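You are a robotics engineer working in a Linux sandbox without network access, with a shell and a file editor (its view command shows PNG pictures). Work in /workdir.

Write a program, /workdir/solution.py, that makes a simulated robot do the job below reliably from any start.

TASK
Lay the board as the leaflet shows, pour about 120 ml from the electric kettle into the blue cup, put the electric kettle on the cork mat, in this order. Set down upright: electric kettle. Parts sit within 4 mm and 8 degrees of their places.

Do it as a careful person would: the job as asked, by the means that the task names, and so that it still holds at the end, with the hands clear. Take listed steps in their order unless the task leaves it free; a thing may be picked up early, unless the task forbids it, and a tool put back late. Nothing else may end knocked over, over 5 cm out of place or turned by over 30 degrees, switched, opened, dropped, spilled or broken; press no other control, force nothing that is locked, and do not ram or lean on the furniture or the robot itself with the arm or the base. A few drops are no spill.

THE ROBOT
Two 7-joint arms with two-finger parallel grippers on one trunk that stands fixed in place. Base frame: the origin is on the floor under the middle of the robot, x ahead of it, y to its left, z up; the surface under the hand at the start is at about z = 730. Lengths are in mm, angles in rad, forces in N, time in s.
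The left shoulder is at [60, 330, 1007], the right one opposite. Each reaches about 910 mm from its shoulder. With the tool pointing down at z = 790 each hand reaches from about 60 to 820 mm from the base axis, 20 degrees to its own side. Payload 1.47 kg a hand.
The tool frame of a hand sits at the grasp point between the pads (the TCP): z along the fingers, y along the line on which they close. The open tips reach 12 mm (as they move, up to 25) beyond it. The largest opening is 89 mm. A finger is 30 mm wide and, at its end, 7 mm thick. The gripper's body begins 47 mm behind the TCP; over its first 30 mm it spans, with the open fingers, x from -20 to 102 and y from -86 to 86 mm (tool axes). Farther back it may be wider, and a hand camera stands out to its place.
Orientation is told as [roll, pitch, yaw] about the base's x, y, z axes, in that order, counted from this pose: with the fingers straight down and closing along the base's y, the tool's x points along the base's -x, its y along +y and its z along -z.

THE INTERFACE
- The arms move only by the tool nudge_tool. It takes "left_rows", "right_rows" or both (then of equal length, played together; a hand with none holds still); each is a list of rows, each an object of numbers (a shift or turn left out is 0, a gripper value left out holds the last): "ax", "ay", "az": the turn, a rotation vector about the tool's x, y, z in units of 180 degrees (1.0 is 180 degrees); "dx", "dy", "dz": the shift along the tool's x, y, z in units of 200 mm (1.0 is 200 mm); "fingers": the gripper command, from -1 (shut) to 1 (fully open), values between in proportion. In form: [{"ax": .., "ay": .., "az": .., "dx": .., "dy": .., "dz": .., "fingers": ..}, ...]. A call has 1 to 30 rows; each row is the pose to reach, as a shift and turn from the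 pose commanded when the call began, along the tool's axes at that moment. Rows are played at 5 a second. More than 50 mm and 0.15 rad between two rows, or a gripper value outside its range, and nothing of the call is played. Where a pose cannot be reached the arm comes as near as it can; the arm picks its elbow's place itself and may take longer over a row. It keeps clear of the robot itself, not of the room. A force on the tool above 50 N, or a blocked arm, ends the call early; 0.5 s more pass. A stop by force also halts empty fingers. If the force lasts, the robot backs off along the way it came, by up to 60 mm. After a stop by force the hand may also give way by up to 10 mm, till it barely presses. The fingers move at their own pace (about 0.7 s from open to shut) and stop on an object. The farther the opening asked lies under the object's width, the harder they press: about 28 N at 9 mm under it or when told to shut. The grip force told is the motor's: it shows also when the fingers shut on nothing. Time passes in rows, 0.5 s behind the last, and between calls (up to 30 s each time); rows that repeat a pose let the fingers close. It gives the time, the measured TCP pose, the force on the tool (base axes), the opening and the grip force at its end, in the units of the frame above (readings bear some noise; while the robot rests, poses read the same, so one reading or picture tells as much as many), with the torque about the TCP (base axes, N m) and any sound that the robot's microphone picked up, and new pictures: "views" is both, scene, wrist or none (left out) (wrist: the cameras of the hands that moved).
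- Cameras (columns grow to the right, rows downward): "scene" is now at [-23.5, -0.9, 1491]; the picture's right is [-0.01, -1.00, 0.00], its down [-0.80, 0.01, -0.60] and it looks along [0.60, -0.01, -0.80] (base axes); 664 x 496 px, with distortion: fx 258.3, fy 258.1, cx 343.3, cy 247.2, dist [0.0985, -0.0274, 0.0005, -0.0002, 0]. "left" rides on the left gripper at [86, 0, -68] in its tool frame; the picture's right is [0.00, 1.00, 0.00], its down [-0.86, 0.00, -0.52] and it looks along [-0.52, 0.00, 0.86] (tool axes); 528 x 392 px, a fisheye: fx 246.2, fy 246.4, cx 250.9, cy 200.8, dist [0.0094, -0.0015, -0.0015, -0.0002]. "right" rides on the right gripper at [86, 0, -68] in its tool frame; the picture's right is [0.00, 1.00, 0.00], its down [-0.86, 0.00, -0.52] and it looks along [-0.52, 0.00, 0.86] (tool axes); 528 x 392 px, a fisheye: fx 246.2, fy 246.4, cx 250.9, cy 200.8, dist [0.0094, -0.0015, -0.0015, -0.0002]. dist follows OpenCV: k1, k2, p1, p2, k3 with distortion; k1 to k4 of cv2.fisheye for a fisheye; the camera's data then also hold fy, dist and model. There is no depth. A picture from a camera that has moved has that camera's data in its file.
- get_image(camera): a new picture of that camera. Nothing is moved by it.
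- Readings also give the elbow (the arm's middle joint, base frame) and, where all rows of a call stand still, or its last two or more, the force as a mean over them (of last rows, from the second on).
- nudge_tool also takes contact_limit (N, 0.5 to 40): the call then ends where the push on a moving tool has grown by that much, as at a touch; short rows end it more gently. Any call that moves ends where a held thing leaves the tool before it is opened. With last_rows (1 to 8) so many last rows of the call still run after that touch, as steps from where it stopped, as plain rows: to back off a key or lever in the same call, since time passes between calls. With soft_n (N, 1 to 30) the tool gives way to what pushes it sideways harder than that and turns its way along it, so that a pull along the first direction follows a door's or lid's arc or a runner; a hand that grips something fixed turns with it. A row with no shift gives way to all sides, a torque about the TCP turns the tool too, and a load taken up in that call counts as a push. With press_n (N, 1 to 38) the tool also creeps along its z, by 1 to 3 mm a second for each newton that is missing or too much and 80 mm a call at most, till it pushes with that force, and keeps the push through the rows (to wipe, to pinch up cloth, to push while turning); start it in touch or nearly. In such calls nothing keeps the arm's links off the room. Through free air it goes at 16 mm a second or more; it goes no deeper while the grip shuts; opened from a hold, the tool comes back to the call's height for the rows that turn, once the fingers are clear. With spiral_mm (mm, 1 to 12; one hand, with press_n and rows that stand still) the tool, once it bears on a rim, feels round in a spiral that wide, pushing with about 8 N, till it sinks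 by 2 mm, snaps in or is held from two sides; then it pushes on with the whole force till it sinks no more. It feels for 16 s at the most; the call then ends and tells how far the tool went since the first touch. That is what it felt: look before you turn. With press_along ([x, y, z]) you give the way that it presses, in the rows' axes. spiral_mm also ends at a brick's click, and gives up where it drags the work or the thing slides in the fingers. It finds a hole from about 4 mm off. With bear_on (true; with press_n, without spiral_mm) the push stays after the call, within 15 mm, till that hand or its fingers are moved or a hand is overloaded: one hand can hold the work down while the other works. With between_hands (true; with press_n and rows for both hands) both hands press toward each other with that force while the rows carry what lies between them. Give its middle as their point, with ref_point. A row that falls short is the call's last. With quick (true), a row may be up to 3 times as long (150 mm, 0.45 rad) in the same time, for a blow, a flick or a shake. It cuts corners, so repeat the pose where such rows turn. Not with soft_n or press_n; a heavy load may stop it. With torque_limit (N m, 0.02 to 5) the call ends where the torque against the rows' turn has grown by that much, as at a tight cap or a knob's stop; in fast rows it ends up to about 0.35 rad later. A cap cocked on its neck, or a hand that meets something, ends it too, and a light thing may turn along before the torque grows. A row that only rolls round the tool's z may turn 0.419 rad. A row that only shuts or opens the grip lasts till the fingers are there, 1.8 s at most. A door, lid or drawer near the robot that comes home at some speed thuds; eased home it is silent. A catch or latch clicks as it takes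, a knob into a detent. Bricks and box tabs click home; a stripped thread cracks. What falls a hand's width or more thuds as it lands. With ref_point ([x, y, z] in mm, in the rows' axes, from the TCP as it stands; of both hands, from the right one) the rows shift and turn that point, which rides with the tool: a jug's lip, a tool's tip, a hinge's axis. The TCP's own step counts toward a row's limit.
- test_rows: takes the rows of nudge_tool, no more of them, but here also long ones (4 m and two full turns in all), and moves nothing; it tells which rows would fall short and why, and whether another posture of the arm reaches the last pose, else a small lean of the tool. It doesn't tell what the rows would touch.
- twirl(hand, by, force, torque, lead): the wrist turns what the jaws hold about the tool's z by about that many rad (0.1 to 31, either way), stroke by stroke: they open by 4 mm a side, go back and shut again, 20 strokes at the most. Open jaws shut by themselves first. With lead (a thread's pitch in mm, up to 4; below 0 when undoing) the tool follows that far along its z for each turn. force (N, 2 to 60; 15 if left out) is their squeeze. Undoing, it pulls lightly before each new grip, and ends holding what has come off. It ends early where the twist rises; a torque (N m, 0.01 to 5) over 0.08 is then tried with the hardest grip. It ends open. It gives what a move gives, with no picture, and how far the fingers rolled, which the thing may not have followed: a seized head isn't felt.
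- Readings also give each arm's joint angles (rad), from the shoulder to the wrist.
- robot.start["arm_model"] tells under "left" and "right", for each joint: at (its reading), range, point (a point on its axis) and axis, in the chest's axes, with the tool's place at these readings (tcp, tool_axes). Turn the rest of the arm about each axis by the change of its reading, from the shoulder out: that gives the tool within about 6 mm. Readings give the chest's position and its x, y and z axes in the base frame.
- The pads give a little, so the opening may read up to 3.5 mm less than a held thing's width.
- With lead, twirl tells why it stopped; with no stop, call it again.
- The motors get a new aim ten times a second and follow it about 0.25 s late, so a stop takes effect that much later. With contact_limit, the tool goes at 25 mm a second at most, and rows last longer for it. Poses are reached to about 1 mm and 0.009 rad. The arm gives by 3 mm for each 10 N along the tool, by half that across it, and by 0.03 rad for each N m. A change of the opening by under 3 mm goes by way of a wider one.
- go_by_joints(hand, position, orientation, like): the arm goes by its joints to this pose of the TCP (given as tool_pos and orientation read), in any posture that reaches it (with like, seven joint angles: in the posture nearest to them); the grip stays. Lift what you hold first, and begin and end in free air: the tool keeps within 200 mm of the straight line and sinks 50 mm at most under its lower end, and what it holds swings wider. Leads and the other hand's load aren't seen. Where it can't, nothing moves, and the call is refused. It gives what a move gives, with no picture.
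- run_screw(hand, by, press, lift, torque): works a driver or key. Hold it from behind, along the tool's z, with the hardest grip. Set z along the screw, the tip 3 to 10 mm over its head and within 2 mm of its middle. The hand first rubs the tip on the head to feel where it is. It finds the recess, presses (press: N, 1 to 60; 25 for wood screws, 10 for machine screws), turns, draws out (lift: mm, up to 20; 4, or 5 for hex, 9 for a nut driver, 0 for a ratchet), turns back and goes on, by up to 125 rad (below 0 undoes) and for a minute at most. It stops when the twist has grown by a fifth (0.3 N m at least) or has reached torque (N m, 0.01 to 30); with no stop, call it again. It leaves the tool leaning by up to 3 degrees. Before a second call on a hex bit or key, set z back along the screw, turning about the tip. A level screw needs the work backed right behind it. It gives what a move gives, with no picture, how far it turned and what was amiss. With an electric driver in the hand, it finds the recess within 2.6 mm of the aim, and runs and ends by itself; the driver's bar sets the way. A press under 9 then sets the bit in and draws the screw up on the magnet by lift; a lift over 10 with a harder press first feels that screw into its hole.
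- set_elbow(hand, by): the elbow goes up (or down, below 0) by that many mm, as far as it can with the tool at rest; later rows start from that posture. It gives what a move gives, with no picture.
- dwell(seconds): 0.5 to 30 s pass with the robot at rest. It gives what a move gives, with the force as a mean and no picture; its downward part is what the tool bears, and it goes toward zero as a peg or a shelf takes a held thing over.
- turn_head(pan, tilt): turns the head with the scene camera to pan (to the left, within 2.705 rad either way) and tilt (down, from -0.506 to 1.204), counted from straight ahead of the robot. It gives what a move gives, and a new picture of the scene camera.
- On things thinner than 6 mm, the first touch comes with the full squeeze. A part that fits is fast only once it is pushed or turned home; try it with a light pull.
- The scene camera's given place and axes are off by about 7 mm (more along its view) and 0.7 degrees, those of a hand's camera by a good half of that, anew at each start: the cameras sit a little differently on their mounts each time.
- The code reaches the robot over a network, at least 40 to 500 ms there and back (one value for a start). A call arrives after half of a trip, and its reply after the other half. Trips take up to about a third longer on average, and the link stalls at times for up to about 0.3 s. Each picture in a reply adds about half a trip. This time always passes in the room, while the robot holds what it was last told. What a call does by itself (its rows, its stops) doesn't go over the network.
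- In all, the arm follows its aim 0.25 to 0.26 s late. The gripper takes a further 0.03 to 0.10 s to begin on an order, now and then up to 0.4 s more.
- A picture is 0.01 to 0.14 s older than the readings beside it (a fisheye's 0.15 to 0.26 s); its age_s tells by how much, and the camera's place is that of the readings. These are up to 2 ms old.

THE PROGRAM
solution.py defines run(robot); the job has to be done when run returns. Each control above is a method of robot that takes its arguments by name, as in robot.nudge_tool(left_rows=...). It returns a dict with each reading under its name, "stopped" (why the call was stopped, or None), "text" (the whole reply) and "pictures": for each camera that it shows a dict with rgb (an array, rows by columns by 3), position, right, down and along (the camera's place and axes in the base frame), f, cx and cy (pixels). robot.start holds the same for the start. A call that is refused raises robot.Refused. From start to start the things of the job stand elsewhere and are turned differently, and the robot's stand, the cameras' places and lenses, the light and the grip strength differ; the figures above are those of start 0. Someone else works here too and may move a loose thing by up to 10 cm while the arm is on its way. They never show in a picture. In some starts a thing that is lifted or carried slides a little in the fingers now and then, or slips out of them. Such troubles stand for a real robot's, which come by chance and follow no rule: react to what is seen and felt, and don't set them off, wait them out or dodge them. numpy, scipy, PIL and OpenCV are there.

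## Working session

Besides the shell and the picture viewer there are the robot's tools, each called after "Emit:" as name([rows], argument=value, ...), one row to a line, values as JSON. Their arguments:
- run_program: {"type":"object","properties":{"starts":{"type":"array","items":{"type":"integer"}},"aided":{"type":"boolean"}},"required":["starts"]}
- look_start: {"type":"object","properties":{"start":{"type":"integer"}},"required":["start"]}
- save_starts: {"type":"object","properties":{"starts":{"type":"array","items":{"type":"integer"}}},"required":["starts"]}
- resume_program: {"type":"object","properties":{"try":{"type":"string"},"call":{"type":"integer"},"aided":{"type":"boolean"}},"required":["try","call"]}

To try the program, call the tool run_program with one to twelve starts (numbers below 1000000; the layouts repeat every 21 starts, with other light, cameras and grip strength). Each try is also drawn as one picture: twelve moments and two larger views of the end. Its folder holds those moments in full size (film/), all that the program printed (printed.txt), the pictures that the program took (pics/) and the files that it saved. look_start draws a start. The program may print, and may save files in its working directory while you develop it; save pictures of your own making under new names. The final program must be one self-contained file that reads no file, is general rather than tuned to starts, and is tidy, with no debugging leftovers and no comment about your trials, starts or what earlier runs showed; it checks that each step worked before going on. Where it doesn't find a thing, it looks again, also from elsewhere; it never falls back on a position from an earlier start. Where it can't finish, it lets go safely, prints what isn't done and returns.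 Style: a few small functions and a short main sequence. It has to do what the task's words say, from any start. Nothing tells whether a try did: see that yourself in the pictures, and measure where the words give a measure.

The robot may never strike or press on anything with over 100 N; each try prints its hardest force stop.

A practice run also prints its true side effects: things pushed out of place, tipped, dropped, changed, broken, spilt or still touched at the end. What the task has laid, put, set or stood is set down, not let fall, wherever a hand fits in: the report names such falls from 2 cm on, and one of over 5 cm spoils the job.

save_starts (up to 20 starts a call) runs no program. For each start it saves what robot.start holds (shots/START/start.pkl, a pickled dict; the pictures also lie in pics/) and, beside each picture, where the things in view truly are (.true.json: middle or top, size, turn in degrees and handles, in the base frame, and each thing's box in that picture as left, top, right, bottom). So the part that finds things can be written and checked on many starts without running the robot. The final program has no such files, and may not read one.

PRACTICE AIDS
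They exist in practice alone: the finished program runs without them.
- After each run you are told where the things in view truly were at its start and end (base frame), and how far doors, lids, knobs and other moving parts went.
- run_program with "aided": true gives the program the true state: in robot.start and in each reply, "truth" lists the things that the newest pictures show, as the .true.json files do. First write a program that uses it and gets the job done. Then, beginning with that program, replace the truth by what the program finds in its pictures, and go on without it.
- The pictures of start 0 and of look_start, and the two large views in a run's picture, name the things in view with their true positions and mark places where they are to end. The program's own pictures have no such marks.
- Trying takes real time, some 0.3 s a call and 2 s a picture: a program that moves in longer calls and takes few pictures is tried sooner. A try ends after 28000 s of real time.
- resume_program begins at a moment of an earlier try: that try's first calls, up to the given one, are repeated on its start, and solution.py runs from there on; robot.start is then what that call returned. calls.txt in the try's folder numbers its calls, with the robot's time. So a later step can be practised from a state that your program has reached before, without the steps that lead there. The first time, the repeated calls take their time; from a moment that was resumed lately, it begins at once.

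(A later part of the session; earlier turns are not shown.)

```bash
cd /workdir && cat src/30_vision* src/40_arms*
```

```text
# ---------------------------------------------------------------- seeing

class Picture:
    """A picture with its lens. mount is the correction shared by all pictures of its camera."""

    def __init__(self, data, mount, gap=None):
        self.lens, self.mount, self.maps = data, mount, {}
        self.stated = pose(data["position"])
        self.stated[:3, :3] = np.transpose([data["right"], data["down"], data["along"]])
        self.rgb = cv2.GaussianBlur(np.float32(data["rgb"]), (0, 0), 0.7)
        self.clear = np.ones(self.rgb.shape[:2], np.float32)
        if gap is not None:
            self.hide_hand(gap)
        red, green, blue = np.log(self.rgb + 4).transpose(2, 0, 1)
        self.tones = np.dstack([red - green, green - blue, green])
        self.tones -= self.table_tone()

    @property
    def camera(self):
        return self.stated @ self.mount

    def hide_hand(self, gap):
        """Leave out of account the rim of the lens and the hand that carries it."""
        rows, columns = np.indices(self.clear.shape)
        self.clear[np.hypot(columns - self.lens["cx"], rows - self.lens["cy"]) > 255] = 0
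        self.clear[rows > self.lens["cy"] + 150] = 0
        finger = np.vstack([box((-16, 16), (gap / 2 - 1, gap / 2 + 10), (26 - gap ** 2 / 700,)),
                            box((-16, 18), (gap / 2 - 1, gap / 2 + 42), (-45,))])
        self.hide(self.stated @ spin(Z, -90) @ inv(HAND_CAMERA), [finger, finger * [1, -1, 1]])

    def hide(self, frame, solids):
        """Leave out of account what lies behind these solids."""
        for solid in solids:
            cv2.fillConvexPoly(self.clear, cv2.convexHull(np.int32(self.pixels(apply(frame, solid)))), 0)
        self.maps = {}

    def table_tone(self):
        pixels = self.pixels(box(range(240, 800, 12), range(-620, 440, 12), (TABLE,)))
        tones = sample(self.tones, pixels)[sample(self.clear, pixels) > 0.9]
        wood = tones[(tones[:, 1] > 0.15) & (tones[:, 0] < 0.7 * tones[:, 1])]
        if len(wood) < 10:
            return np.float32([0.08, 0.33, 4.85])
        return np.median(wood[wood[:, 2] > np.median(wood[:, 2]) - 0.1], axis=0)

    def pixels(self, points, camera=None):
        x, y, z = np.moveaxis(apply(inv(self.camera if camera is None else camera), points), -1, 0)
        k, reach = self.lens["dist"], np.hypot(x, y) + 1e-9
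        if self.lens["model"] == "fisheye":
            angle, terms = np.arctan2(reach, z), [k[3], k[2], k[1], k[0], 1]
        else:
            angle, terms = np.minimum(reach / np.maximum(z, 1), 2), [k[4], k[1], k[0], 1]
        scale = angle * np.polyval(terms, angle ** 2) / reach
        return np.stack([x * scale * self.lens["f"] + self.lens["cx"],
                         y * scale * self.lens["fy"] + self.lens["cy"]], axis=-1)

    def map(self, colour, blur=0):
        if (colour, blur) not in self.maps:
            self.maps[colour, blur] = (
                cv2.GaussianBlur(self.map(colour), (0, 0), blur) if blur else
                np.float32(COLOURS[colour](*self.tones.transpose(2, 0, 1))) * self.clear)
        return self.maps[colour, blur]

    def shows(self, colour, points, blur=0):
        return sample(self.map(colour, blur), self.pixels(points))


def sample(image, pixels):
    grid = np.float32(pixels).reshape(len(pixels), -1, 2)
    return cv2.remap(image, grid, None, cv2.INTER_LINEAR).reshape(pixels.shape[:-1] + image.shape[2:])


def outline(pieces, eye):
    """Points on the outline of convex pieces as seen from eye, and its direction at each."""
    ahead = unit(np.vstack(pieces).mean(axis=0) - eye)
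    across = unit(np.cross(ahead, [0.6, 0.79, 0.1]))

    def flat(points):
        seen = (points - eye) @ np.transpose([across, np.cross(ahead, across), ahead])
        return np.float32(1000 * seen[:, :2] / np.maximum(seen[:, 2:], 1))

    hulls = [piece[cv2.convexHull(flat(piece), returnPoints=False)[:, 0]] for piece in pieces]
    points, directions = [], []
    for hull in hulls:
        sides = np.roll(hull, -1, axis=0) - hull
        starts = np.r_[0, np.cumsum(norm(sides, axis=1))]
        marks = np.arange(1, starts[-1], np.clip(starts[-1] / 100, 2, 6))
        side = np.searchsorted(starts, marks) - 1
        along = unit(sides[side])
        spots = hull[side] + along * (marks - starts[side])[:, None]
        free = np.ones(len(spots), bool)
        for other in (flat(other) for other in hulls if other is not hull):
            inward = unit(np.roll(other, -1, axis=0) - other) @ [[0, 1], [-1, 0]]
            free &= ((flat(spots)[:, None] - other) * inward).sum(axis=2).min(axis=1) < 0.2
        points.append(spots[free])
        directions.append(along[free])
    return np.vstack(points), np.vstack(directions)


def in_sight(thing, points, eyes, step=10):
    """Which points of a thing are seen from the eyes: the kettle's mirror-like body hides some."""
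    seen, (radii, heights) = np.ones(eyes.shape[:-1] + (len(points),), bool), np.transpose(KETTLE_BODY)
    if thing is KETTLE:
        rays = unit(eyes[..., None, :] - points)
        for distance in range(step, 240, step):
            x, y, z = np.moveaxis(points + distance * rays, -1, 0)
            seen &= x ** 2 + y ** 2 >= np.interp(z, heights, radii, 0, 0) ** 2
    return seen


def edges(thing, frame, picture, span):
    """For each outline point in view: the best edge within span pixels, its normal, its weight."""
    found, eye = [], apply(inv(frame), place(picture.camera))
    for colour, pieces in thing.pieces.items():
        points, along = outline(pieces, eye)
        pixels = picture.pixels(apply(frame, points))
        normals = unit(picture.pixels(apply(frame, points + along / 2)) - pixels) @ [[0, -1], [1, 0]]
        steps = np.arange(-span - 2, span + 2.01, 0.125)
        lines = pixels[:, None] + normals[:, None] * steps[:, None]
        rgb, inside = sample(picture.rgb, lines), sample(picture.map(colour), lines)
        change = ramp(inside[:, :-32] - inside[:, 32:], 0.05, 0.4)
        strength = change * norm(rgb[:, 24:-8] - rgb[:, 8:-24], axis=2)
        best = (strength * (1 - 0.3 * (steps[16:-16] / max(span, 5)) ** 2)).argmax(axis=1)
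        targets = pixels + normals * steps[best + 16, None]
        weights = ramp(strength.max(axis=1), 2, 12) * (abs(steps[best + 16]) < span)
        visible = (sample(picture.clear, lines).min(axis=1) > 0.9) & in_sight(thing, points, eye)
        found.append([item[visible] for item in (points, targets, normals, weights)])
    return [np.concatenate(items) for items in zip(*found)]


def misses(frame, picture, found, camera=None):
    points, targets, normals, _ = found
    return ((picture.pixels(apply(frame, points), camera) - targets) * normals).sum(axis=1)


def agreement(thing, frame, pictures):
    """The share of the thing's outline that lies on matching edges of the pictures."""
    shares = []
    for picture in pictures:
        found = edges(thing, frame, picture, 3)
        matches = found[3] * ramp(abs(misses(frame, picture, found)), 2.5, 1)
        shares.append(matches.sum() / max(len(matches), 30))
    return np.mean(shares)


def refine(thing, frame, pictures, spans=(8, 5, 3, 2), freedom=None, pivot=np.eye(4), calibrate=False):
    """Fit a pose, moved about pivot, to the pictures; with calibrate, also their camera's mount."""
    def moved(change):
        return frame @ pivot @ pose(change[:3], change[3:6]) @ inv(pivot)

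    def errors(change):
        return np.concatenate([
            misses(moved(change), picture, seen, picture.camera @ pose(change[6:9], change[9:]))
            for picture, seen in zip(pictures, found)])

    loose = np.multiply(thing.freedom if freedom is None else freedom, [4, 4, 4, 0.1, 0.1, 0.1])
    loose = np.r_[loose, np.multiply([2, 2, 2, 0.005, 0.005, 0.005], calibrate)]
    ways = np.diag(loose)[loose > 0]
    for span in spans:
        found = [edges(thing, frame, picture, span) for picture in pictures]
        error, amounts = errors(np.zeros(12)), np.zeros(len(ways))
        slopes = np.transpose([(errors(way / 100) - error) * 100 for way in ways])
        for scale in np.geomspace(span, span / 4, 6):
            weights = np.concatenate([seen[3] for seen in found])
            weighted = slopes.T * weights / (1 + ((error + slopes @ amounts) / scale) ** 2)
            amounts = -np.linalg.solve(weighted @ slopes + np.eye(len(ways)), weighted @ error)
        change = amounts @ ways
        frame = moved(change)
        pictures[0].mount[:] = pictures[0].mount @ pose(change[6:9], change[9:])
    return frame, agreement(thing, frame, pictures)


def settle(thing, frame, pictures, spans=(8, 5, 3, 2)):
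    """Refine a pose, preferring one that stands level on a surface if that fits as well."""
    fits = [refine(thing, frame, pictures, spans)]
    frame = fits[0][0]
    up = max([*frame[:3, :3].T, *-frame[:3, :3].T], key=lambda axis: axis[2])
    if thing.freedom != LEVEL and up[2] > 0.94:
        level = about(apply(frame, thing.middle * Z), spin(unit(np.cross(up, Z)), tilt_of(up))) @ frame
        for height in thing.heights:
            start = lifted(level, TABLE + height - apply(level, thing.points)[:, 2].min())
            fits.append(refine(thing, start, pictures, (4, 3, 2), LEVEL, inv(start) @ pose(place(start))))
    return max(fits, key=lambda fit: fit[1] - 0.05 * (fit is fits[0]))


def resting(thing, frames):
    """The poses, raised or lowered to a height at which the thing can rest."""
    lowest = place(frames)[:, 2] - TABLE
    if any(thing.tilts):
        lowest = apply(frames, np.vstack(thing.main[:2]))[..., 2].min(axis=1) - TABLE
    frames[:, 2, 3] += np.clip(lowest, min(thing.heights), max(thing.heights)) - lowest
    return frames


def guesses(thing, pictures, spot, radius):
    """Random ways for the thing to rest near spot, its main piece where its colour shows."""
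    turns = (spin(Z, RANDOM.uniform(0, 360, 1000)) @ spin(X, RANDOM.choice(thing.tilts, 1000))
             @ spin(Z, RANDOM.uniform(0, 360, 1000) * (thing is CUP)))
    frames = np.tile(resting(thing, turns), (30, 1, 1))
    frames[:, :2, 3] += spot[:2] + RANDOM.uniform(-radius, radius, (len(frames), 2))
    frames[:, 2, 3] += RANDOM.choice(thing.heights, len(frames))
    middles = apply(frames, thing.middle)
    odds = np.prod([0.01 + picture.shows(thing.colour, middles, 4) ** 3 for picture in pictures], axis=0)
    odds = np.float64(odds) * (abs(middles[:, 0] - 520) < 360) * (abs(middles[:, 1] + 50) < 620) + 1e-12
    return frames[RANDOM.choice(len(frames), 2000, replace=False, p=odds / odds.sum())]


def skin(thing, count=120):
    """Pairs of points just inside and outside the thing, where its outlines run."""
    pairs = []
    for eye in 2000 * unit(RANDOM.normal([0, 0, 1], 1, (30, 3))):
        points, along = outline(thing.main, eye)
        outward = unit(np.cross(along, points - eye))
        pairs.extend(zip(points - 2 * outward, points + 8 * outward))
    return RANDOM.choice(pairs, count, replace=False).swapaxes(0, 1)


def search(thing, pictures, spot, radius):
    """The pose near spot that explains the pictures best, and how well it does."""
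    inside, outside = skin(thing)
    middle = pose(thing.middle)

    def score(frames, blur):
        inner, outer, total = apply(frames, inside), apply(frames, outside), 0
        for picture in pictures:
            seen = in_sight(thing, inside, apply(inv(frames), place(picture.camera)), 40)
            contrast = picture.shows(thing.colour, inner, blur) - 0.8 * picture.shows(thing.colour, outer, blur)
            total += np.average(contrast, axis=1, weights=seen + 1e-6)
        return total

    def merit(fit):
        return fit[1] - ramp(apply(fit[0], thing.points)[:, 2].min(), TABLE - 5, TABLE - 100)

    frames = guesses(thing, pictures, spot, radius)
    frames = frames[np.argsort(-score(frames, 4))[:40]]
    for size in np.geomspace(1.5, 0.1, 26):
        steps = RANDOM.normal(0, size, (400, 6)) * [8, 8, 8, 0.2, 0.2, 0.5] * thing.freedom
        steps[:40] = 0
        steps[np.tile(frames[:, 2, 2] > 0.99999, 10), 3:5] = 0
        tried = np.tile(frames, (10, 1, 1)) @ middle @ pose(steps[:, :3], steps[:, 3:]) @ inv(middle)
        scores = score(resting(thing, tried), 3 if size > 0.5 else 1).reshape(10, 40)
        frames = tried.reshape(10, 40, 4, 4)[scores.argmax(axis=0), np.arange(40)]
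    distinct = []
    for frame in frames[np.argsort(-scores.max(axis=0))]:
        if not any(near(frame, other, 15, 20) for other in distinct):
            distinct.append(frame)
    fits = [refine(thing, frame, pictures) for frame in distinct[:5]]
    frame = max(fits, key=merit)[0]
    fits += [refine(thing, frame @ spin(Z, turn), pictures) for turn in thing.alike]
    return settle(thing, max(fits, key=merit)[0], pictures, (3, 2))


# ---------------------------------------------------------------- the arms

OPEN = 89.0


def hand_points(gap):
    """Points on the fingers, the gripper's body, the camera and the wrist, in the tool frame."""
    tip = 25 - gap ** 2 / 700
    reach = [(0, tip), (8, tip), (16, -2), (25, -18), (34, -33), (42, -47)]
    finger = np.vstack([box((-15, 0, 15), (gap / 2 + out,), (z,)) for out, z in reach])
    return np.vstack([finger, finger * [1, -1, 1], box((-20, 0, 20), range(-60, 61, 20), (-47, -66)),
                      box((42, 62, 82, 102), (-16, 0, 16), (-47, -66, -85)),
                      *[ring(48, z, 16) for z in range(-85, -300, -20)]])


def view(spot, distance, yaw, lean):
    """The tool pose from which the hand's camera sees spot, looking along yaw, lean off vertical."""
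    camera = pose(spot) @ spin(Z, yaw) @ spin(Y, -lean) @ DOWN @ pose(-Z * distance)
    return camera @ spin(Y, -12) @ inv(HAND_CAMERA)


def sweep(start, end, long_way=False, count=9):
    """Poses from start to end that turn about the vertical the short or the long way round."""
    twist = Rotation.from_matrix((end @ inv(start))[:3, :3]).as_quat()
    yaw = wrapped(2 * bearing(twist[[3, 2]]))
    yaw -= long_way * np.copysign(360, yaw)
    share = np.linspace(0, 1, count)
    rest = turn_of(inv(start) @ spin(Z, -yaw) @ end)
    path = spin(Z, share * yaw) @ start @ pose(turn=np.outer(share, rest))
    path[:, :3, 3] = place(start) + np.outer(share, place(end) - place(start))
    return path


@dataclass
class Grasp:
    thing: Thing
    hold: np.ndarray    # the tool in the frame of the thing
    width: float        # of the thing between the pads
    gap: float          # the opening with which the fingers come and go
    dislike: float = 0
    play: float = 4.5   # how far the opening may differ from the width while the thing is held


class Linkage:
    """The joints of one arm: tells which paths it can follow, and in what posture."""

    def __init__(self, model, chest):
        self.rest = np.array(model["at"])
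        self.low, self.high = np.transpose(model["range"])
        self.points, self.axes = np.add(model["point"], chest), unit(np.array(model["axis"]))
        self.tool = pose(np.add(model["tcp"], chest), turn_of(np.transpose(model["tool_axes"])))

    def forward(self, joints):
        frames, points, axes = pose(np.zeros((len(joints), 3))), [], []
        for point, axis, angles in zip(self.points, self.axes, (joints - self.rest).T):
            points.append(apply(frames, point))
            axes.append(frames[:, :3, :3] @ axis)
            frames = frames @ pose(point, np.outer(angles, axis)) @ pose(-point)
        return frames @ self.tool, np.stack(points, axis=1), np.stack(axes, axis=1)

    def solve(self, goals, joints, rounds):
        """Joint angles that bring the tool near the goals, and how awkward they are."""
        for ease in np.linspace(0.2, 0, rounds):
            tools, points, axes = self.forward(joints)
            error = np.hstack([(place(goals) - place(tools)) / 300, turn_of(goals @ inv(tools))])
            slopes = np.dstack([np.cross(axes, place(tools)[:, None] - points) / 300, axes])
            damped = slopes.swapaxes(1, 2) @ slopes + 1e-3 * np.eye(6)
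            step = ease * (ramp(joints - self.low, 0.5, 0) - ramp(self.high - joints, 0.5, 0))[..., None]
            step = (step + slopes @ np.linalg.solve(damped, error[..., None] - slopes.swapaxes(1, 2) @ step))[..., 0]
            step /= np.maximum(1, 2 * abs(step).max(axis=1, keepdims=True))
            joints = joints + step
        cramped = np.maximum(0, 1 - np.minimum(joints - self.low, self.high - joints) / 0.5) ** 2
        span = norm(points[:, 4] - points[:, 0], axis=1)
        stretched = ramp(span, 600, 650) ** 2 + 2 * ramp(span, 350, 150) ** 2
        sagging = ramp(points[:, 3, 2], 1150, 850) ** 2 + ramp(points[:, 4, 2], 900, 800) ** 2
        tucked_in = ramp(points[:, 3, 1] * np.sign(self.points[0, 1]), 220, 80) ** 2
        return joints, 1000 * norm(error, axis=1) + 8 * (2 * cramped.sum(axis=1) + stretched + 2 * sagging + tucked_in)

    def rate(self, paths, now, postures=14):
        """For each path: how awkward it is in the best posture, and that posture at its start."""
        spread = [0.8, 0.4, 0.8, 0.4, 1, 0.5, 2]
        seeds = [now, *RANDOM.normal([*self.rest[:6], 0], spread, (postures - 1, 7))]
        goals = np.repeat(np.swapaxes(paths, 0, 1), postures, axis=1)
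        first, costs = self.solve(goals[0], np.tile(seeds, (len(paths), 1)), 25)
        joints = first
        for goal in goals[1:]:
            joints, cost = self.solve(goal, joints, 7)
            costs = np.maximum(costs, cost)
        costs = costs + (first - now) ** 2 @ [0.1, 0.1, 0.1, 0.1, 0.1, 0.1, 0.005]
        best = costs.reshape(-1, postures).argmin(axis=1) + postures * np.arange(len(paths))
        return costs[best], first[best]


class Arm:
    FREE_AIR = {"left": 950, "right": 1030}

    def __init__(self, robot, side):
        self.robot, self.side, self.reply = robot, side, robot.start
        self.linkage = Linkage(robot.start["arm_model"][side], robot.start["chest position"])
        self.mount, self.grasp = np.eye(4), None
        self.aside = pose([330, 480 if side == "left" else -480, 1150]) @ DOWN

    def read(self, name):
        return np.array(self.reply[f"{self.side}_{name}"], float)

    @property
    def tool(self):
        turn = Rotation.from_euler("xyz", self.read("orientation")).as_rotvec()
        return pose(self.read("tool_pos"), turn) @ DOWN

    @property
    def gap(self):
        return float(self.read("finger_gap"))

    @property
    def holding(self):
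        return self.grasp is not None and abs(self.gap - self.grasp.width) < self.grasp.play

    @property
    def load(self):
        """The pose of the thing in the hand."""
        return self.tool @ inv(self.grasp.hold)

    def look(self):
        data = self.robot.get_image(camera=self.side)["pictures"][self.side]
        return Picture(data, self.mount, self.gap)

    def unloaded(self, picture):
        """The picture without the thing in this hand."""
        picture.hide(self.load, self.grasp.thing.solids)
        return picture

    def rows(self, path, gap=None):
        """As many of a path's poses as go into one call, as its rows."""
        rows = []
        for step in inv(self.tool) @ path[:30]:
            values = np.r_[place(step) / 200, turn_of(step) / np.pi].tolist()
            rows.append(dict(zip(("dx", "dy", "dz", "ax", "ay", "az"), values)))
            if gap is not None:
                rows[-1]["fingers"] = min(2 * gap / OPEN - 1, 1)
            if norm(values[3:]) > 0.8:
                break
        return rows

    def reaches(self, path):
        return "every row is in reach" in self.robot.test_rows(**{f"{self.side}_rows": self.rows(path)})["text"]

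    def follow(self, path, gap=None, **options):
        """Play the poses of a path. False if the arm was stopped or fell short."""
        path = list(path)
        while path:
            path[:1] = between(self.tool, path[0], 48, 0.145)
            rows = self.rows(path, gap)
            self.reply = self.robot.nudge_tool(**{f"{self.side}_rows": rows}, **options)
            short = "out of reach" in self.reply["text"] and not near(self.tool, path[len(rows) - 1], 5, 1.5)
            if self.reply["stopped"] or short:
                return False
            path = path[len(rows):]
        return True

    def move(self, goal, step=35, turn=0.12, **options):
        return self.follow(between(self.tool, goal, step, turn), **options)

    def move_exactly(self, goal, step=12):
        """Move, then take out what is left of the error. False if the goal was not reached."""
        for _ in range(3):
            if not near(self.tool, goal, 0.8, 0.6) and not self.move(goal, step, 0.06, contact_limit=6):
                return False
        return near(self.tool, goal, 2.5, 1.5)

    def grip(self, gap):
        self.follow([self.tool] * 4, gap)

    def let_go(self):
        self.grip(self.grasp.gap)
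        self.grasp = None
        self.move(self.tool @ pose(-Z * 75), 10)

    def rate(self, paths, postures=14):
        return self.linkage.rate(np.array(paths), self.read("joint angles"), postures)

    def travel(self, goal, posture=None):
        """Take the empty hand up into free air, over to the goal and down to it."""
        def above(frame):
            return lifted(frame, max(0, self.FREE_AIR[self.side] - frame[2, 3]))

        if not near(self.tool, above(self.tool), 5, 1):
            self.move(above(self.tool))
        if posture is None:
            posture = self.rate([[goal]])[1][0]
        orientation = Rotation.from_matrix((goal @ DOWN)[:3, :3]).as_euler("xyz")
        try:
            self.reply = self.robot.go_by_joints(hand=self.side, position=place(above(goal)).tolist(),
                                                 orientation=orientation.tolist(), like=posture.tolist())
        except self.robot.Refused:
            self.follow(self.smooth(self.way_round(above(goal)), 35, 0.12))
        if not near(self.tool, goal, 5, 2):
            self.move(goal)

    def way_round(self, goal):
        """The sweep to the goal that suits the wrist's range."""
        costs, _ = self.rate([sweep(self.tool, goal, long_way) for long_way in (False, True)], postures=1)
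        return sweep(self.tool, goal, costs[1] + 1 < costs[0], count=41)

    def smooth(self, path, step, turn):
        """The path from here on, in rows of even length."""
        path = [self.tool, *path]
        fine = [frame for a, b in zip(path, path[1:]) for frame in between(a, b, step / 6, turn / 6)]
        return fine[::-6][::-1]
```

```bash
cd /workdir && cat src/50_table* src/60_lay*
```

```text
# ---------------------------------------------------------------- what stands where

class Table:
    """What is known about the things on the table, and the means to look at them."""
    CELL, CORNER, SIZE = 5, np.array([0, -900]), (240, 360)

    def __init__(self, robot):
        self.robot, self.at, self.mount = robot, {}, np.eye(4)
        self.left, self.right = Arm(robot, "left"), Arm(robot, "right")
        self.others = np.zeros(self.SIZE, np.float32)

    def survey(self, *things):
        """Find the things roughly with the head's camera, the hands out of its way."""
        for arm in (self.left, self.right):
            if not (arm.holding or near(arm.tool, arm.aside, 30, 181)):
                arm.travel(arm.aside)
        pictures, best = [], {thing: thing.enough for thing in things}
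        for pan, leftward, radius in [(0, -50, 620), (-0.25, -370, 320), (0.25, 270, 320), (0, -50, 320)]:
            doubtful = [thing for thing in things if best[thing] < 0.72]
            if doubtful:
                pictures.append(Picture(self.robot.turn_head(pan=pan, tilt=0.95)["pictures"]["scene"], self.mount))
            for thing in doubtful:
                frame, quality = search(thing, pictures[-1:], np.array([520, leftward]), radius)
                if quality > best[thing]:
                    self.at[thing], best[thing] = frame, quality
        for thing in things:
            if best[thing] == thing.enough:
                raise Trouble(f"cannot find the {thing.name}")
        return pictures[0]

    def map_others(self, picture):
        """Take whatever else covers the far part of the table as an obstacle, the wider the taller."""
        spots = np.dstack([*np.indices(self.SIZE) * self.CELL, np.full(self.SIZE, TABLE)])
        spots[..., :2] += self.CORNER
        red, yellow, _ = picture.tones.transpose(2, 0, 1)
        known = np.zeros_like(picture.clear)
        for thing, frame in self.at.items():
            corners = np.int32(picture.pixels(apply(frame, thing.points)))
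            cv2.fillConvexPoly(known, cv2.convexHull(corners), 1)
        free = np.maximum(cv2.dilate(known, np.ones((7, 7))), (yellow > -0.12) & (abs(red) < 0.08))
        free = np.uint8(sample(free, picture.pixels(spots)) > 0.5)
        free = cv2.morphologyEx(cv2.medianBlur(free, 5), cv2.MORPH_OPEN, np.ones((5, 5)))
        _, labels = cv2.connectedComponents(free)
        top = labels == labels[tuple(self.cells(place(self.at[BOARD])))]
        ahead, leftward = spots[..., 0], spots[..., 1]
        covered = ~top & (ahead > 500) & (leftward > -650) & (leftward < leftward[top].max() - 30)
        depth = self.CELL * cv2.distanceTransform(np.uint8(covered), cv2.DIST_L2, 3)
        self.others = np.float32(covered * np.clip(1.4 * depth, 75, 280))
        far_edge = np.median((ahead * top).max(axis=0)[abs(leftward[0] + 300) < 400])
        self.others[ahead > far_edge] = 1000

    def cells(self, points):
        return np.clip(np.int32((points[..., :2] - self.CORNER) / self.CELL + 0.5), 0, np.subtract(self.SIZE, 1))

    def relief(self, without=(), margin=8):
        """The height of all that stands on the table, each thing widened by margin."""
        heights = self.others + np.float32(TABLE)
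        for thing in self.at.keys() - set(without):
            for piece in (apply(self.at[thing], solid) for solid in thing.solids):
                corners = cv2.convexHull(self.cells(piece)[:, ::-1].copy())
                heights = np.maximum(heights, cv2.fillConvexPoly(heights * 0, corners, piece[:, 2].max()))
        width = 2 * round(margin / self.CELL) + 1
        return cv2.dilate(heights, cv2.getStructuringElement(cv2.MORPH_ELLIPSE, (width, width)))

    def headroom(self, relief, frames, points):
        """For each frame: how far the lowest of the points that ride with it stays above the relief."""
        spots = apply(np.asarray(frames), points)
        cells = self.cells(spots)
        return (spots[..., 2] - relief[cells[..., 0], cells[..., 1]]).min(axis=-1)

    def circle(self, arm, spot, yaws, lean=35, distance=230):
        """Pictures of a spot from several sides."""
        relief, hand, poses = self.relief(margin=50), hand_points(OPEN), []
        for yaw in yaws:
            options = [view(spot, distance + extra, yaw, lean) for extra in range(0, 200, 15)]
            poses.append(options[np.argmax(np.minimum(self.headroom(relief, options, hand), 25))])
        arm.travel(poses[0], arm.rate([poses])[1][0])
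        if arm.gap < OPEN - 5:
            arm.grip(OPEN)
        pictures = [arm.look()]
        for frame in poses[1:]:
            path = arm.way_round(frame)
            path[:, 2, 3] += np.maximum(0, 15 - self.headroom(relief, path, hand))
            arm.follow(arm.smooth(path, 35, 0.14))
            pictures.append(arm.look())
        return pictures

    def find(self, thing, spots=()):
        """Look closely for a thing: where it was last seen, at the spots, then wherever it may be."""
        def places():
            if thing in self.at:
                yield apply(self.at[thing], thing.points.mean(axis=0))
            yield from spots
            if thing in (STICK, SPOON):
                self.survey(BOARD, TRAY)
                for share, ahead in product((0, 0.5, 1), (0, -110, 110)):
                    yield place(self.at[TRAY]) * (1 - share) + place(self.at[BOARD]) * share + [ahead, 0, 30]
            else:
                self.survey(thing)
                yield apply(self.at[thing], thing.points.mean(axis=0))

        for spot in places():
            for _ in range(2):
                if thing is KETTLE:
                    pictures = self.circle(self.right, spot, (-65, -30, 5), 50, 370)
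                else:
                    pictures = self.circle(self.left, spot, (45, 135, 225))
                frame, quality = search(thing, pictures, spot, 170)
                aimed, spot = spot, apply(frame, thing.points.mean(axis=0))
                if norm((spot - aimed)[:2]) < 105 or quality < 0.7 * thing.enough:
                    break
            if quality > thing.enough:
                self.at[thing] = frame
                return pictures
        raise Trouble(f"cannot find the {thing.name}")

    def circle_board(self):
        return self.circle(self.left, place(self.at[BOARD]) + Z * 15, (10, 100, 190, 270), 18, 245)

    def calibrate(self):
        """Learn how the left camera sits on its mount from the board, seen from all round."""
        for _ in range(3):
            pictures = self.circle_board()
            self.at[BOARD], _ = search(BOARD, pictures[-1:], place(self.at[BOARD]), 150)
            pictures += self.circle(self.left, place(self.at[BOARD]), (225, 135, 45), 40, 200)
            frame, _ = search(BOARD, pictures[-1:], place(self.at[BOARD]), 150)
            self.at[BOARD], _ = refine(BOARD, frame, pictures, (12, 8, 5, 3, 2, 2), calibrate=True)
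            if min(agreement(BOARD, self.at[BOARD], [picture]) for picture in pictures) > 0.6:
                return
            self.left.mount[:], self.at[BOARD] = np.eye(4), frame
        raise Trouble("cannot make out the serving board")

    def track(self, thing, pictures):
        """Update the board, with the parts on it, or the mat. True if it is still about where it was."""
        before = self.at[thing]
        frame, quality = refine(thing, before, pictures)
        if quality < 0.4:
            frame, quality = max((frame, quality + 0.1), search(thing, pictures[-1:], place(before), 130),
                                 key=lambda fit: fit[1])
            if thing is BOARD and frame[:3, 0] @ before[:3, 0] < 0:
                frame, quality = refine(thing, frame @ spin(Z, 180), pictures[-1:])
        if quality < 0.35:
            self.survey(thing)
            frame = before if near(self.at[thing], before, 25, 181) else self.at[thing]
        if len(pictures) == 1 and near(frame, before, 6, 3):
            frame = before
        for part, seat in LEAFLET.items():
            if thing is BOARD and part in self.at and near(self.at[part], before @ seat, 30, 181):
                self.at[part] = frame @ inv(before) @ self.at[part]
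        self.at[thing] = frame
        return near(frame, before, 15, 181)
# ---------------------------------------------------------------- grasping and carrying

def seize(table, arm, grasp, posture, pictures):
    """Close the hand on a thing. False if it is no longer where it was seen, or not between the pads."""
    thing = grasp.thing
    arm.travel(table.at[thing] @ grasp.hold @ pose(-Z * 100), posture)
    for distance in (80, 55 if thing is KETTLE else 30):
        arm.move(table.at[thing] @ grasp.hold @ pose(-Z * distance), 15, gap=grasp.gap + 15, contact_limit=6)
        picture = arm.look()
        if refine(thing, table.at[thing], [picture], (8, 4, 2))[1] < 0.6 * thing.enough:
            arm.move(arm.tool @ pose(-Z * 40))
            return False
    table.at[thing], _ = settle(thing, table.at[thing], [*pictures, picture], (4, 2))
    goal, arm.grasp = table.at[thing] @ grasp.hold, grasp
    arm.move(goal @ pose(-Z * (distance - 5)), 3, gap=grasp.gap)
    if arm.move(goal @ pose(-Z * 3), 5, contact_limit=5) and arm.move_exactly(goal):
        arm.grip(0)
        if arm.holding:
            return True
    arm.let_go()
    return False


def carry(table, arm, goal, step=20, turn=0.1):
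    """Take the held thing to the goal pose, no higher above what is on the way than need be."""
    relief = table.relief(without=[arm.grasp.thing], margin=15)
    points = np.vstack([apply(inv(arm.grasp.hold), arm.grasp.thing.points), hand_points(arm.gap)])
    path = arm.way_round(goal @ arm.grasp.hold)
    lift = np.maximum(0, (30 if arm.grasp.thing is KETTLE else 10) - table.headroom(relief, path, points))
    path[:, 2, 3] += [lift[max(0, i - 3):i + 4].max() for i in range(len(path))]
    return arm.follow(arm.smooth(path, step, turn))


# ---------------------------------------------------------------- laying the board

def hold_at(point, yaw, lean=0, back=0):
    """The tool aimed at a point of a thing from the side yaw, lean off the thing's axis."""
    return pose(point) @ spin(Z, yaw) @ spin(Y, lean) @ DOWN @ pose(-Z * back)


GRASPS = [
    *[Grasp(STICK, hold_at(Z * 90, yaw), 7, 28) for yaw in (0, 180)],
    *[Grasp(STICK, hold_at(Z * 66, yaw, 78, 20), 7, 28, 5) for yaw in (0, 180)],
    *[Grasp(STICK, hold_at(Z * 62, yaw, 78, back), 22, 38, back - 20)
      for yaw in (90, 270) for back in (24.5, 25.5, 27)],
    *[Grasp(SPOON, hold_at(X * along, yaw, 0, back), 6.5, 18, back - 28)
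      for yaw in (0, 180) for along, back in [(5, 28), (5, 31), (12, 33.5)]],
    *[Grasp(CUP, hold_at(Z * height, yaw, lean, 6), 79, OPEN, abs(lean) / 10 + abs(np.sin(np.radians(yaw))))
      for yaw in [*range(-45, 46, 15), *range(135, 226, 15)]
      for lean, height in [(0, 60), (20, 56), (-20, 56), (40, 56), (55, 54), (67, 52), (77, 50)]],
]


def seat_of(table, part):
    return table.at[BOARD] @ LEAFLET[part]


def ways_to_lay(part, frame):
    """From which pose to which seat the part can be taken, each with a dislike.

    The stick is alike at both ends and on both faces. A cup that lies on its side may first
    have to stand in its ring with the handle another way.
    """
    if part is STICK:
        frames = [frame @ about(Z * 52.5, spin(axis, 180)) for axis in (X * 0, X, Y, Z)]
        return [(frame, LEAFLET[part], 2 + 2 * frame[1, 0]) for frame in frames]
    turns = range(0, 360, 30) if part is CUP and tilt_of(frame[:3, 2]) > 30 else [0]
    return [(frame, LEAFLET[part] @ spin(Z, turn), 6 * (turn > 0)) for turn in turns]


def choose_grasp(table, part):
    """A grasp from above with room and reach both here and on the board, its posture and its seat."""
    relief, options, paths = table.relief(without=[part]), [], []
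    grasps = [grasp for grasp in GRASPS if grasp.thing is part]
    for (frame, seat, dislike), grasp in product(ways_to_lay(part, table.at[part]), grasps):
        ends = np.array([frame, table.at[BOARD] @ seat]) @ grasp.hold
        ways_in = ends[:, None] @ pose(np.outer([0, 25, 50, 75], -Z))
        crowding = max(0, -table.headroom(relief, ways_in, hand_points(grasp.gap)).min())
        if tilt_of(-ends[0, :3, 2]) < 45 and crowding < 10:
            for long_way in (False, True):
                options.append((frame, seat, grasp, dislike + grasp.dislike + long_way / 2 + 20 * crowding ** 0.5))
                paths.append([ends[0], *sweep(*lifted(ends, 80), long_way), ends[1]])
    if not options:
        raise Trouble(f"there is no room to grasp the {part.name}")
    costs, postures = table.left.rate(paths)
    best = np.argmin(costs + [dislike for *_, dislike in options])
    table.at[part], seat, grasp, _ = options[best]
    log('  grasp', part.name, len(options), costs[best], options[best][3], grasp.hold[:3, 2])
    return grasp, postures[best], seat


def feel_into_slot(arm, goal):
    """Dab round the aim until the stick sinks below the slot's rim, 28 mm above its seat."""
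    rim = 28
    for shift in [(0, 0, 0), *ring(1, 0, 6), *ring(2, 0, 10), *ring(3.2, 0, 14)]:
        aim = pose(shift) @ goal
        arm.move_exactly(lifted(aim, rim + 2.5), 3)
        if arm.move(lifted(aim, rim - 5), 1.5, contact_limit=2.5):
            break
        rim = max(28, arm.tool[2, 3] - goal[2, 3])
    return aim


def set_in_place(table, part, seat):
    """Carry the part to its place on the board, lower it till it touches and let go."""
    arm = table.left
    over, hover = (65, 45) if part is STICK else (45, 22)
    arm.move(lifted(arm.tool, 42), 7)
    for _ in range(4):
        if arm.holding and carry(table, arm, lifted(table.at[BOARD] @ seat, over)):
            arm.move(lifted(table.at[BOARD] @ seat @ arm.grasp.hold, hover), 5, contact_limit=4)
        if not arm.holding:
            break
        if table.track(BOARD, [arm.unloaded(arm.look())]):
            goal = table.at[BOARD] @ seat @ arm.grasp.hold
            if part is STICK:
                goal = feel_into_slot(arm, goal)
            arm.move_exactly(lifted(goal, 8), 3)
            arm.move(lifted(goal, -3), 1, contact_limit=2.5)
            break
    table.at[part] = arm.load
    arm.let_go()


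# How far off a part may seem, in mm across the board and in degrees. The slot and the ring do the rest.
LEEWAY = {STICK: (6, 20), SPOON: (2.8, 6), CUP: (3.5, 5)}


def first_misplaced(table, leniency=1):
    """Look the board over: the first part of the leaflet that does not sit in its place, if any."""
    for _ in range(3):
        pictures = table.circle_board()
        if table.track(BOARD, pictures):
            break
    for part in LEAFLET:
        seat = seat_of(table, part)
        frame, quality = refine(part, seat, pictures)
        if part is CUP:
            quality *= np.mean([picture.shows("blue", apply(frame, CUP_HANDLE[2:5])) for picture in pictures])
        off = apply(frame, part.middle * Z) - apply(seat, part.middle * Z)
        errors = norm(off * [1, 1, 0.4]), apart(frame, seat)[1]
        log('  seated?', part.name, off, np.array(errors), 'q%.2f' % quality)
        if quality < 0.3 or any(np.divide(errors, LEEWAY[part]) > leniency):
            return part
        table.at[part] = frame
    return None


def lay(table, part):
    """Lay this part and those after it, again and again until all are seen to sit in their places."""
    for _ in range(14):
        if part is None:
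            return
        pictures = table.find(part, [place(table.at[TRAY]) + Z * 40])
        grasp, posture, seat = choose_grasp(table, part)
        if seize(table, table.left, grasp, posture, pictures):
            set_in_place(table, part, seat)
            part = first_misplaced(table)
    raise Trouble(f"the {part.name} does not sit in its place")


def lay_board(table):
    table.map_others(table.survey(BOARD, TRAY, CUP, MAT, KETTLE))
    table.calibrate()
    lay(table, STICK)
```

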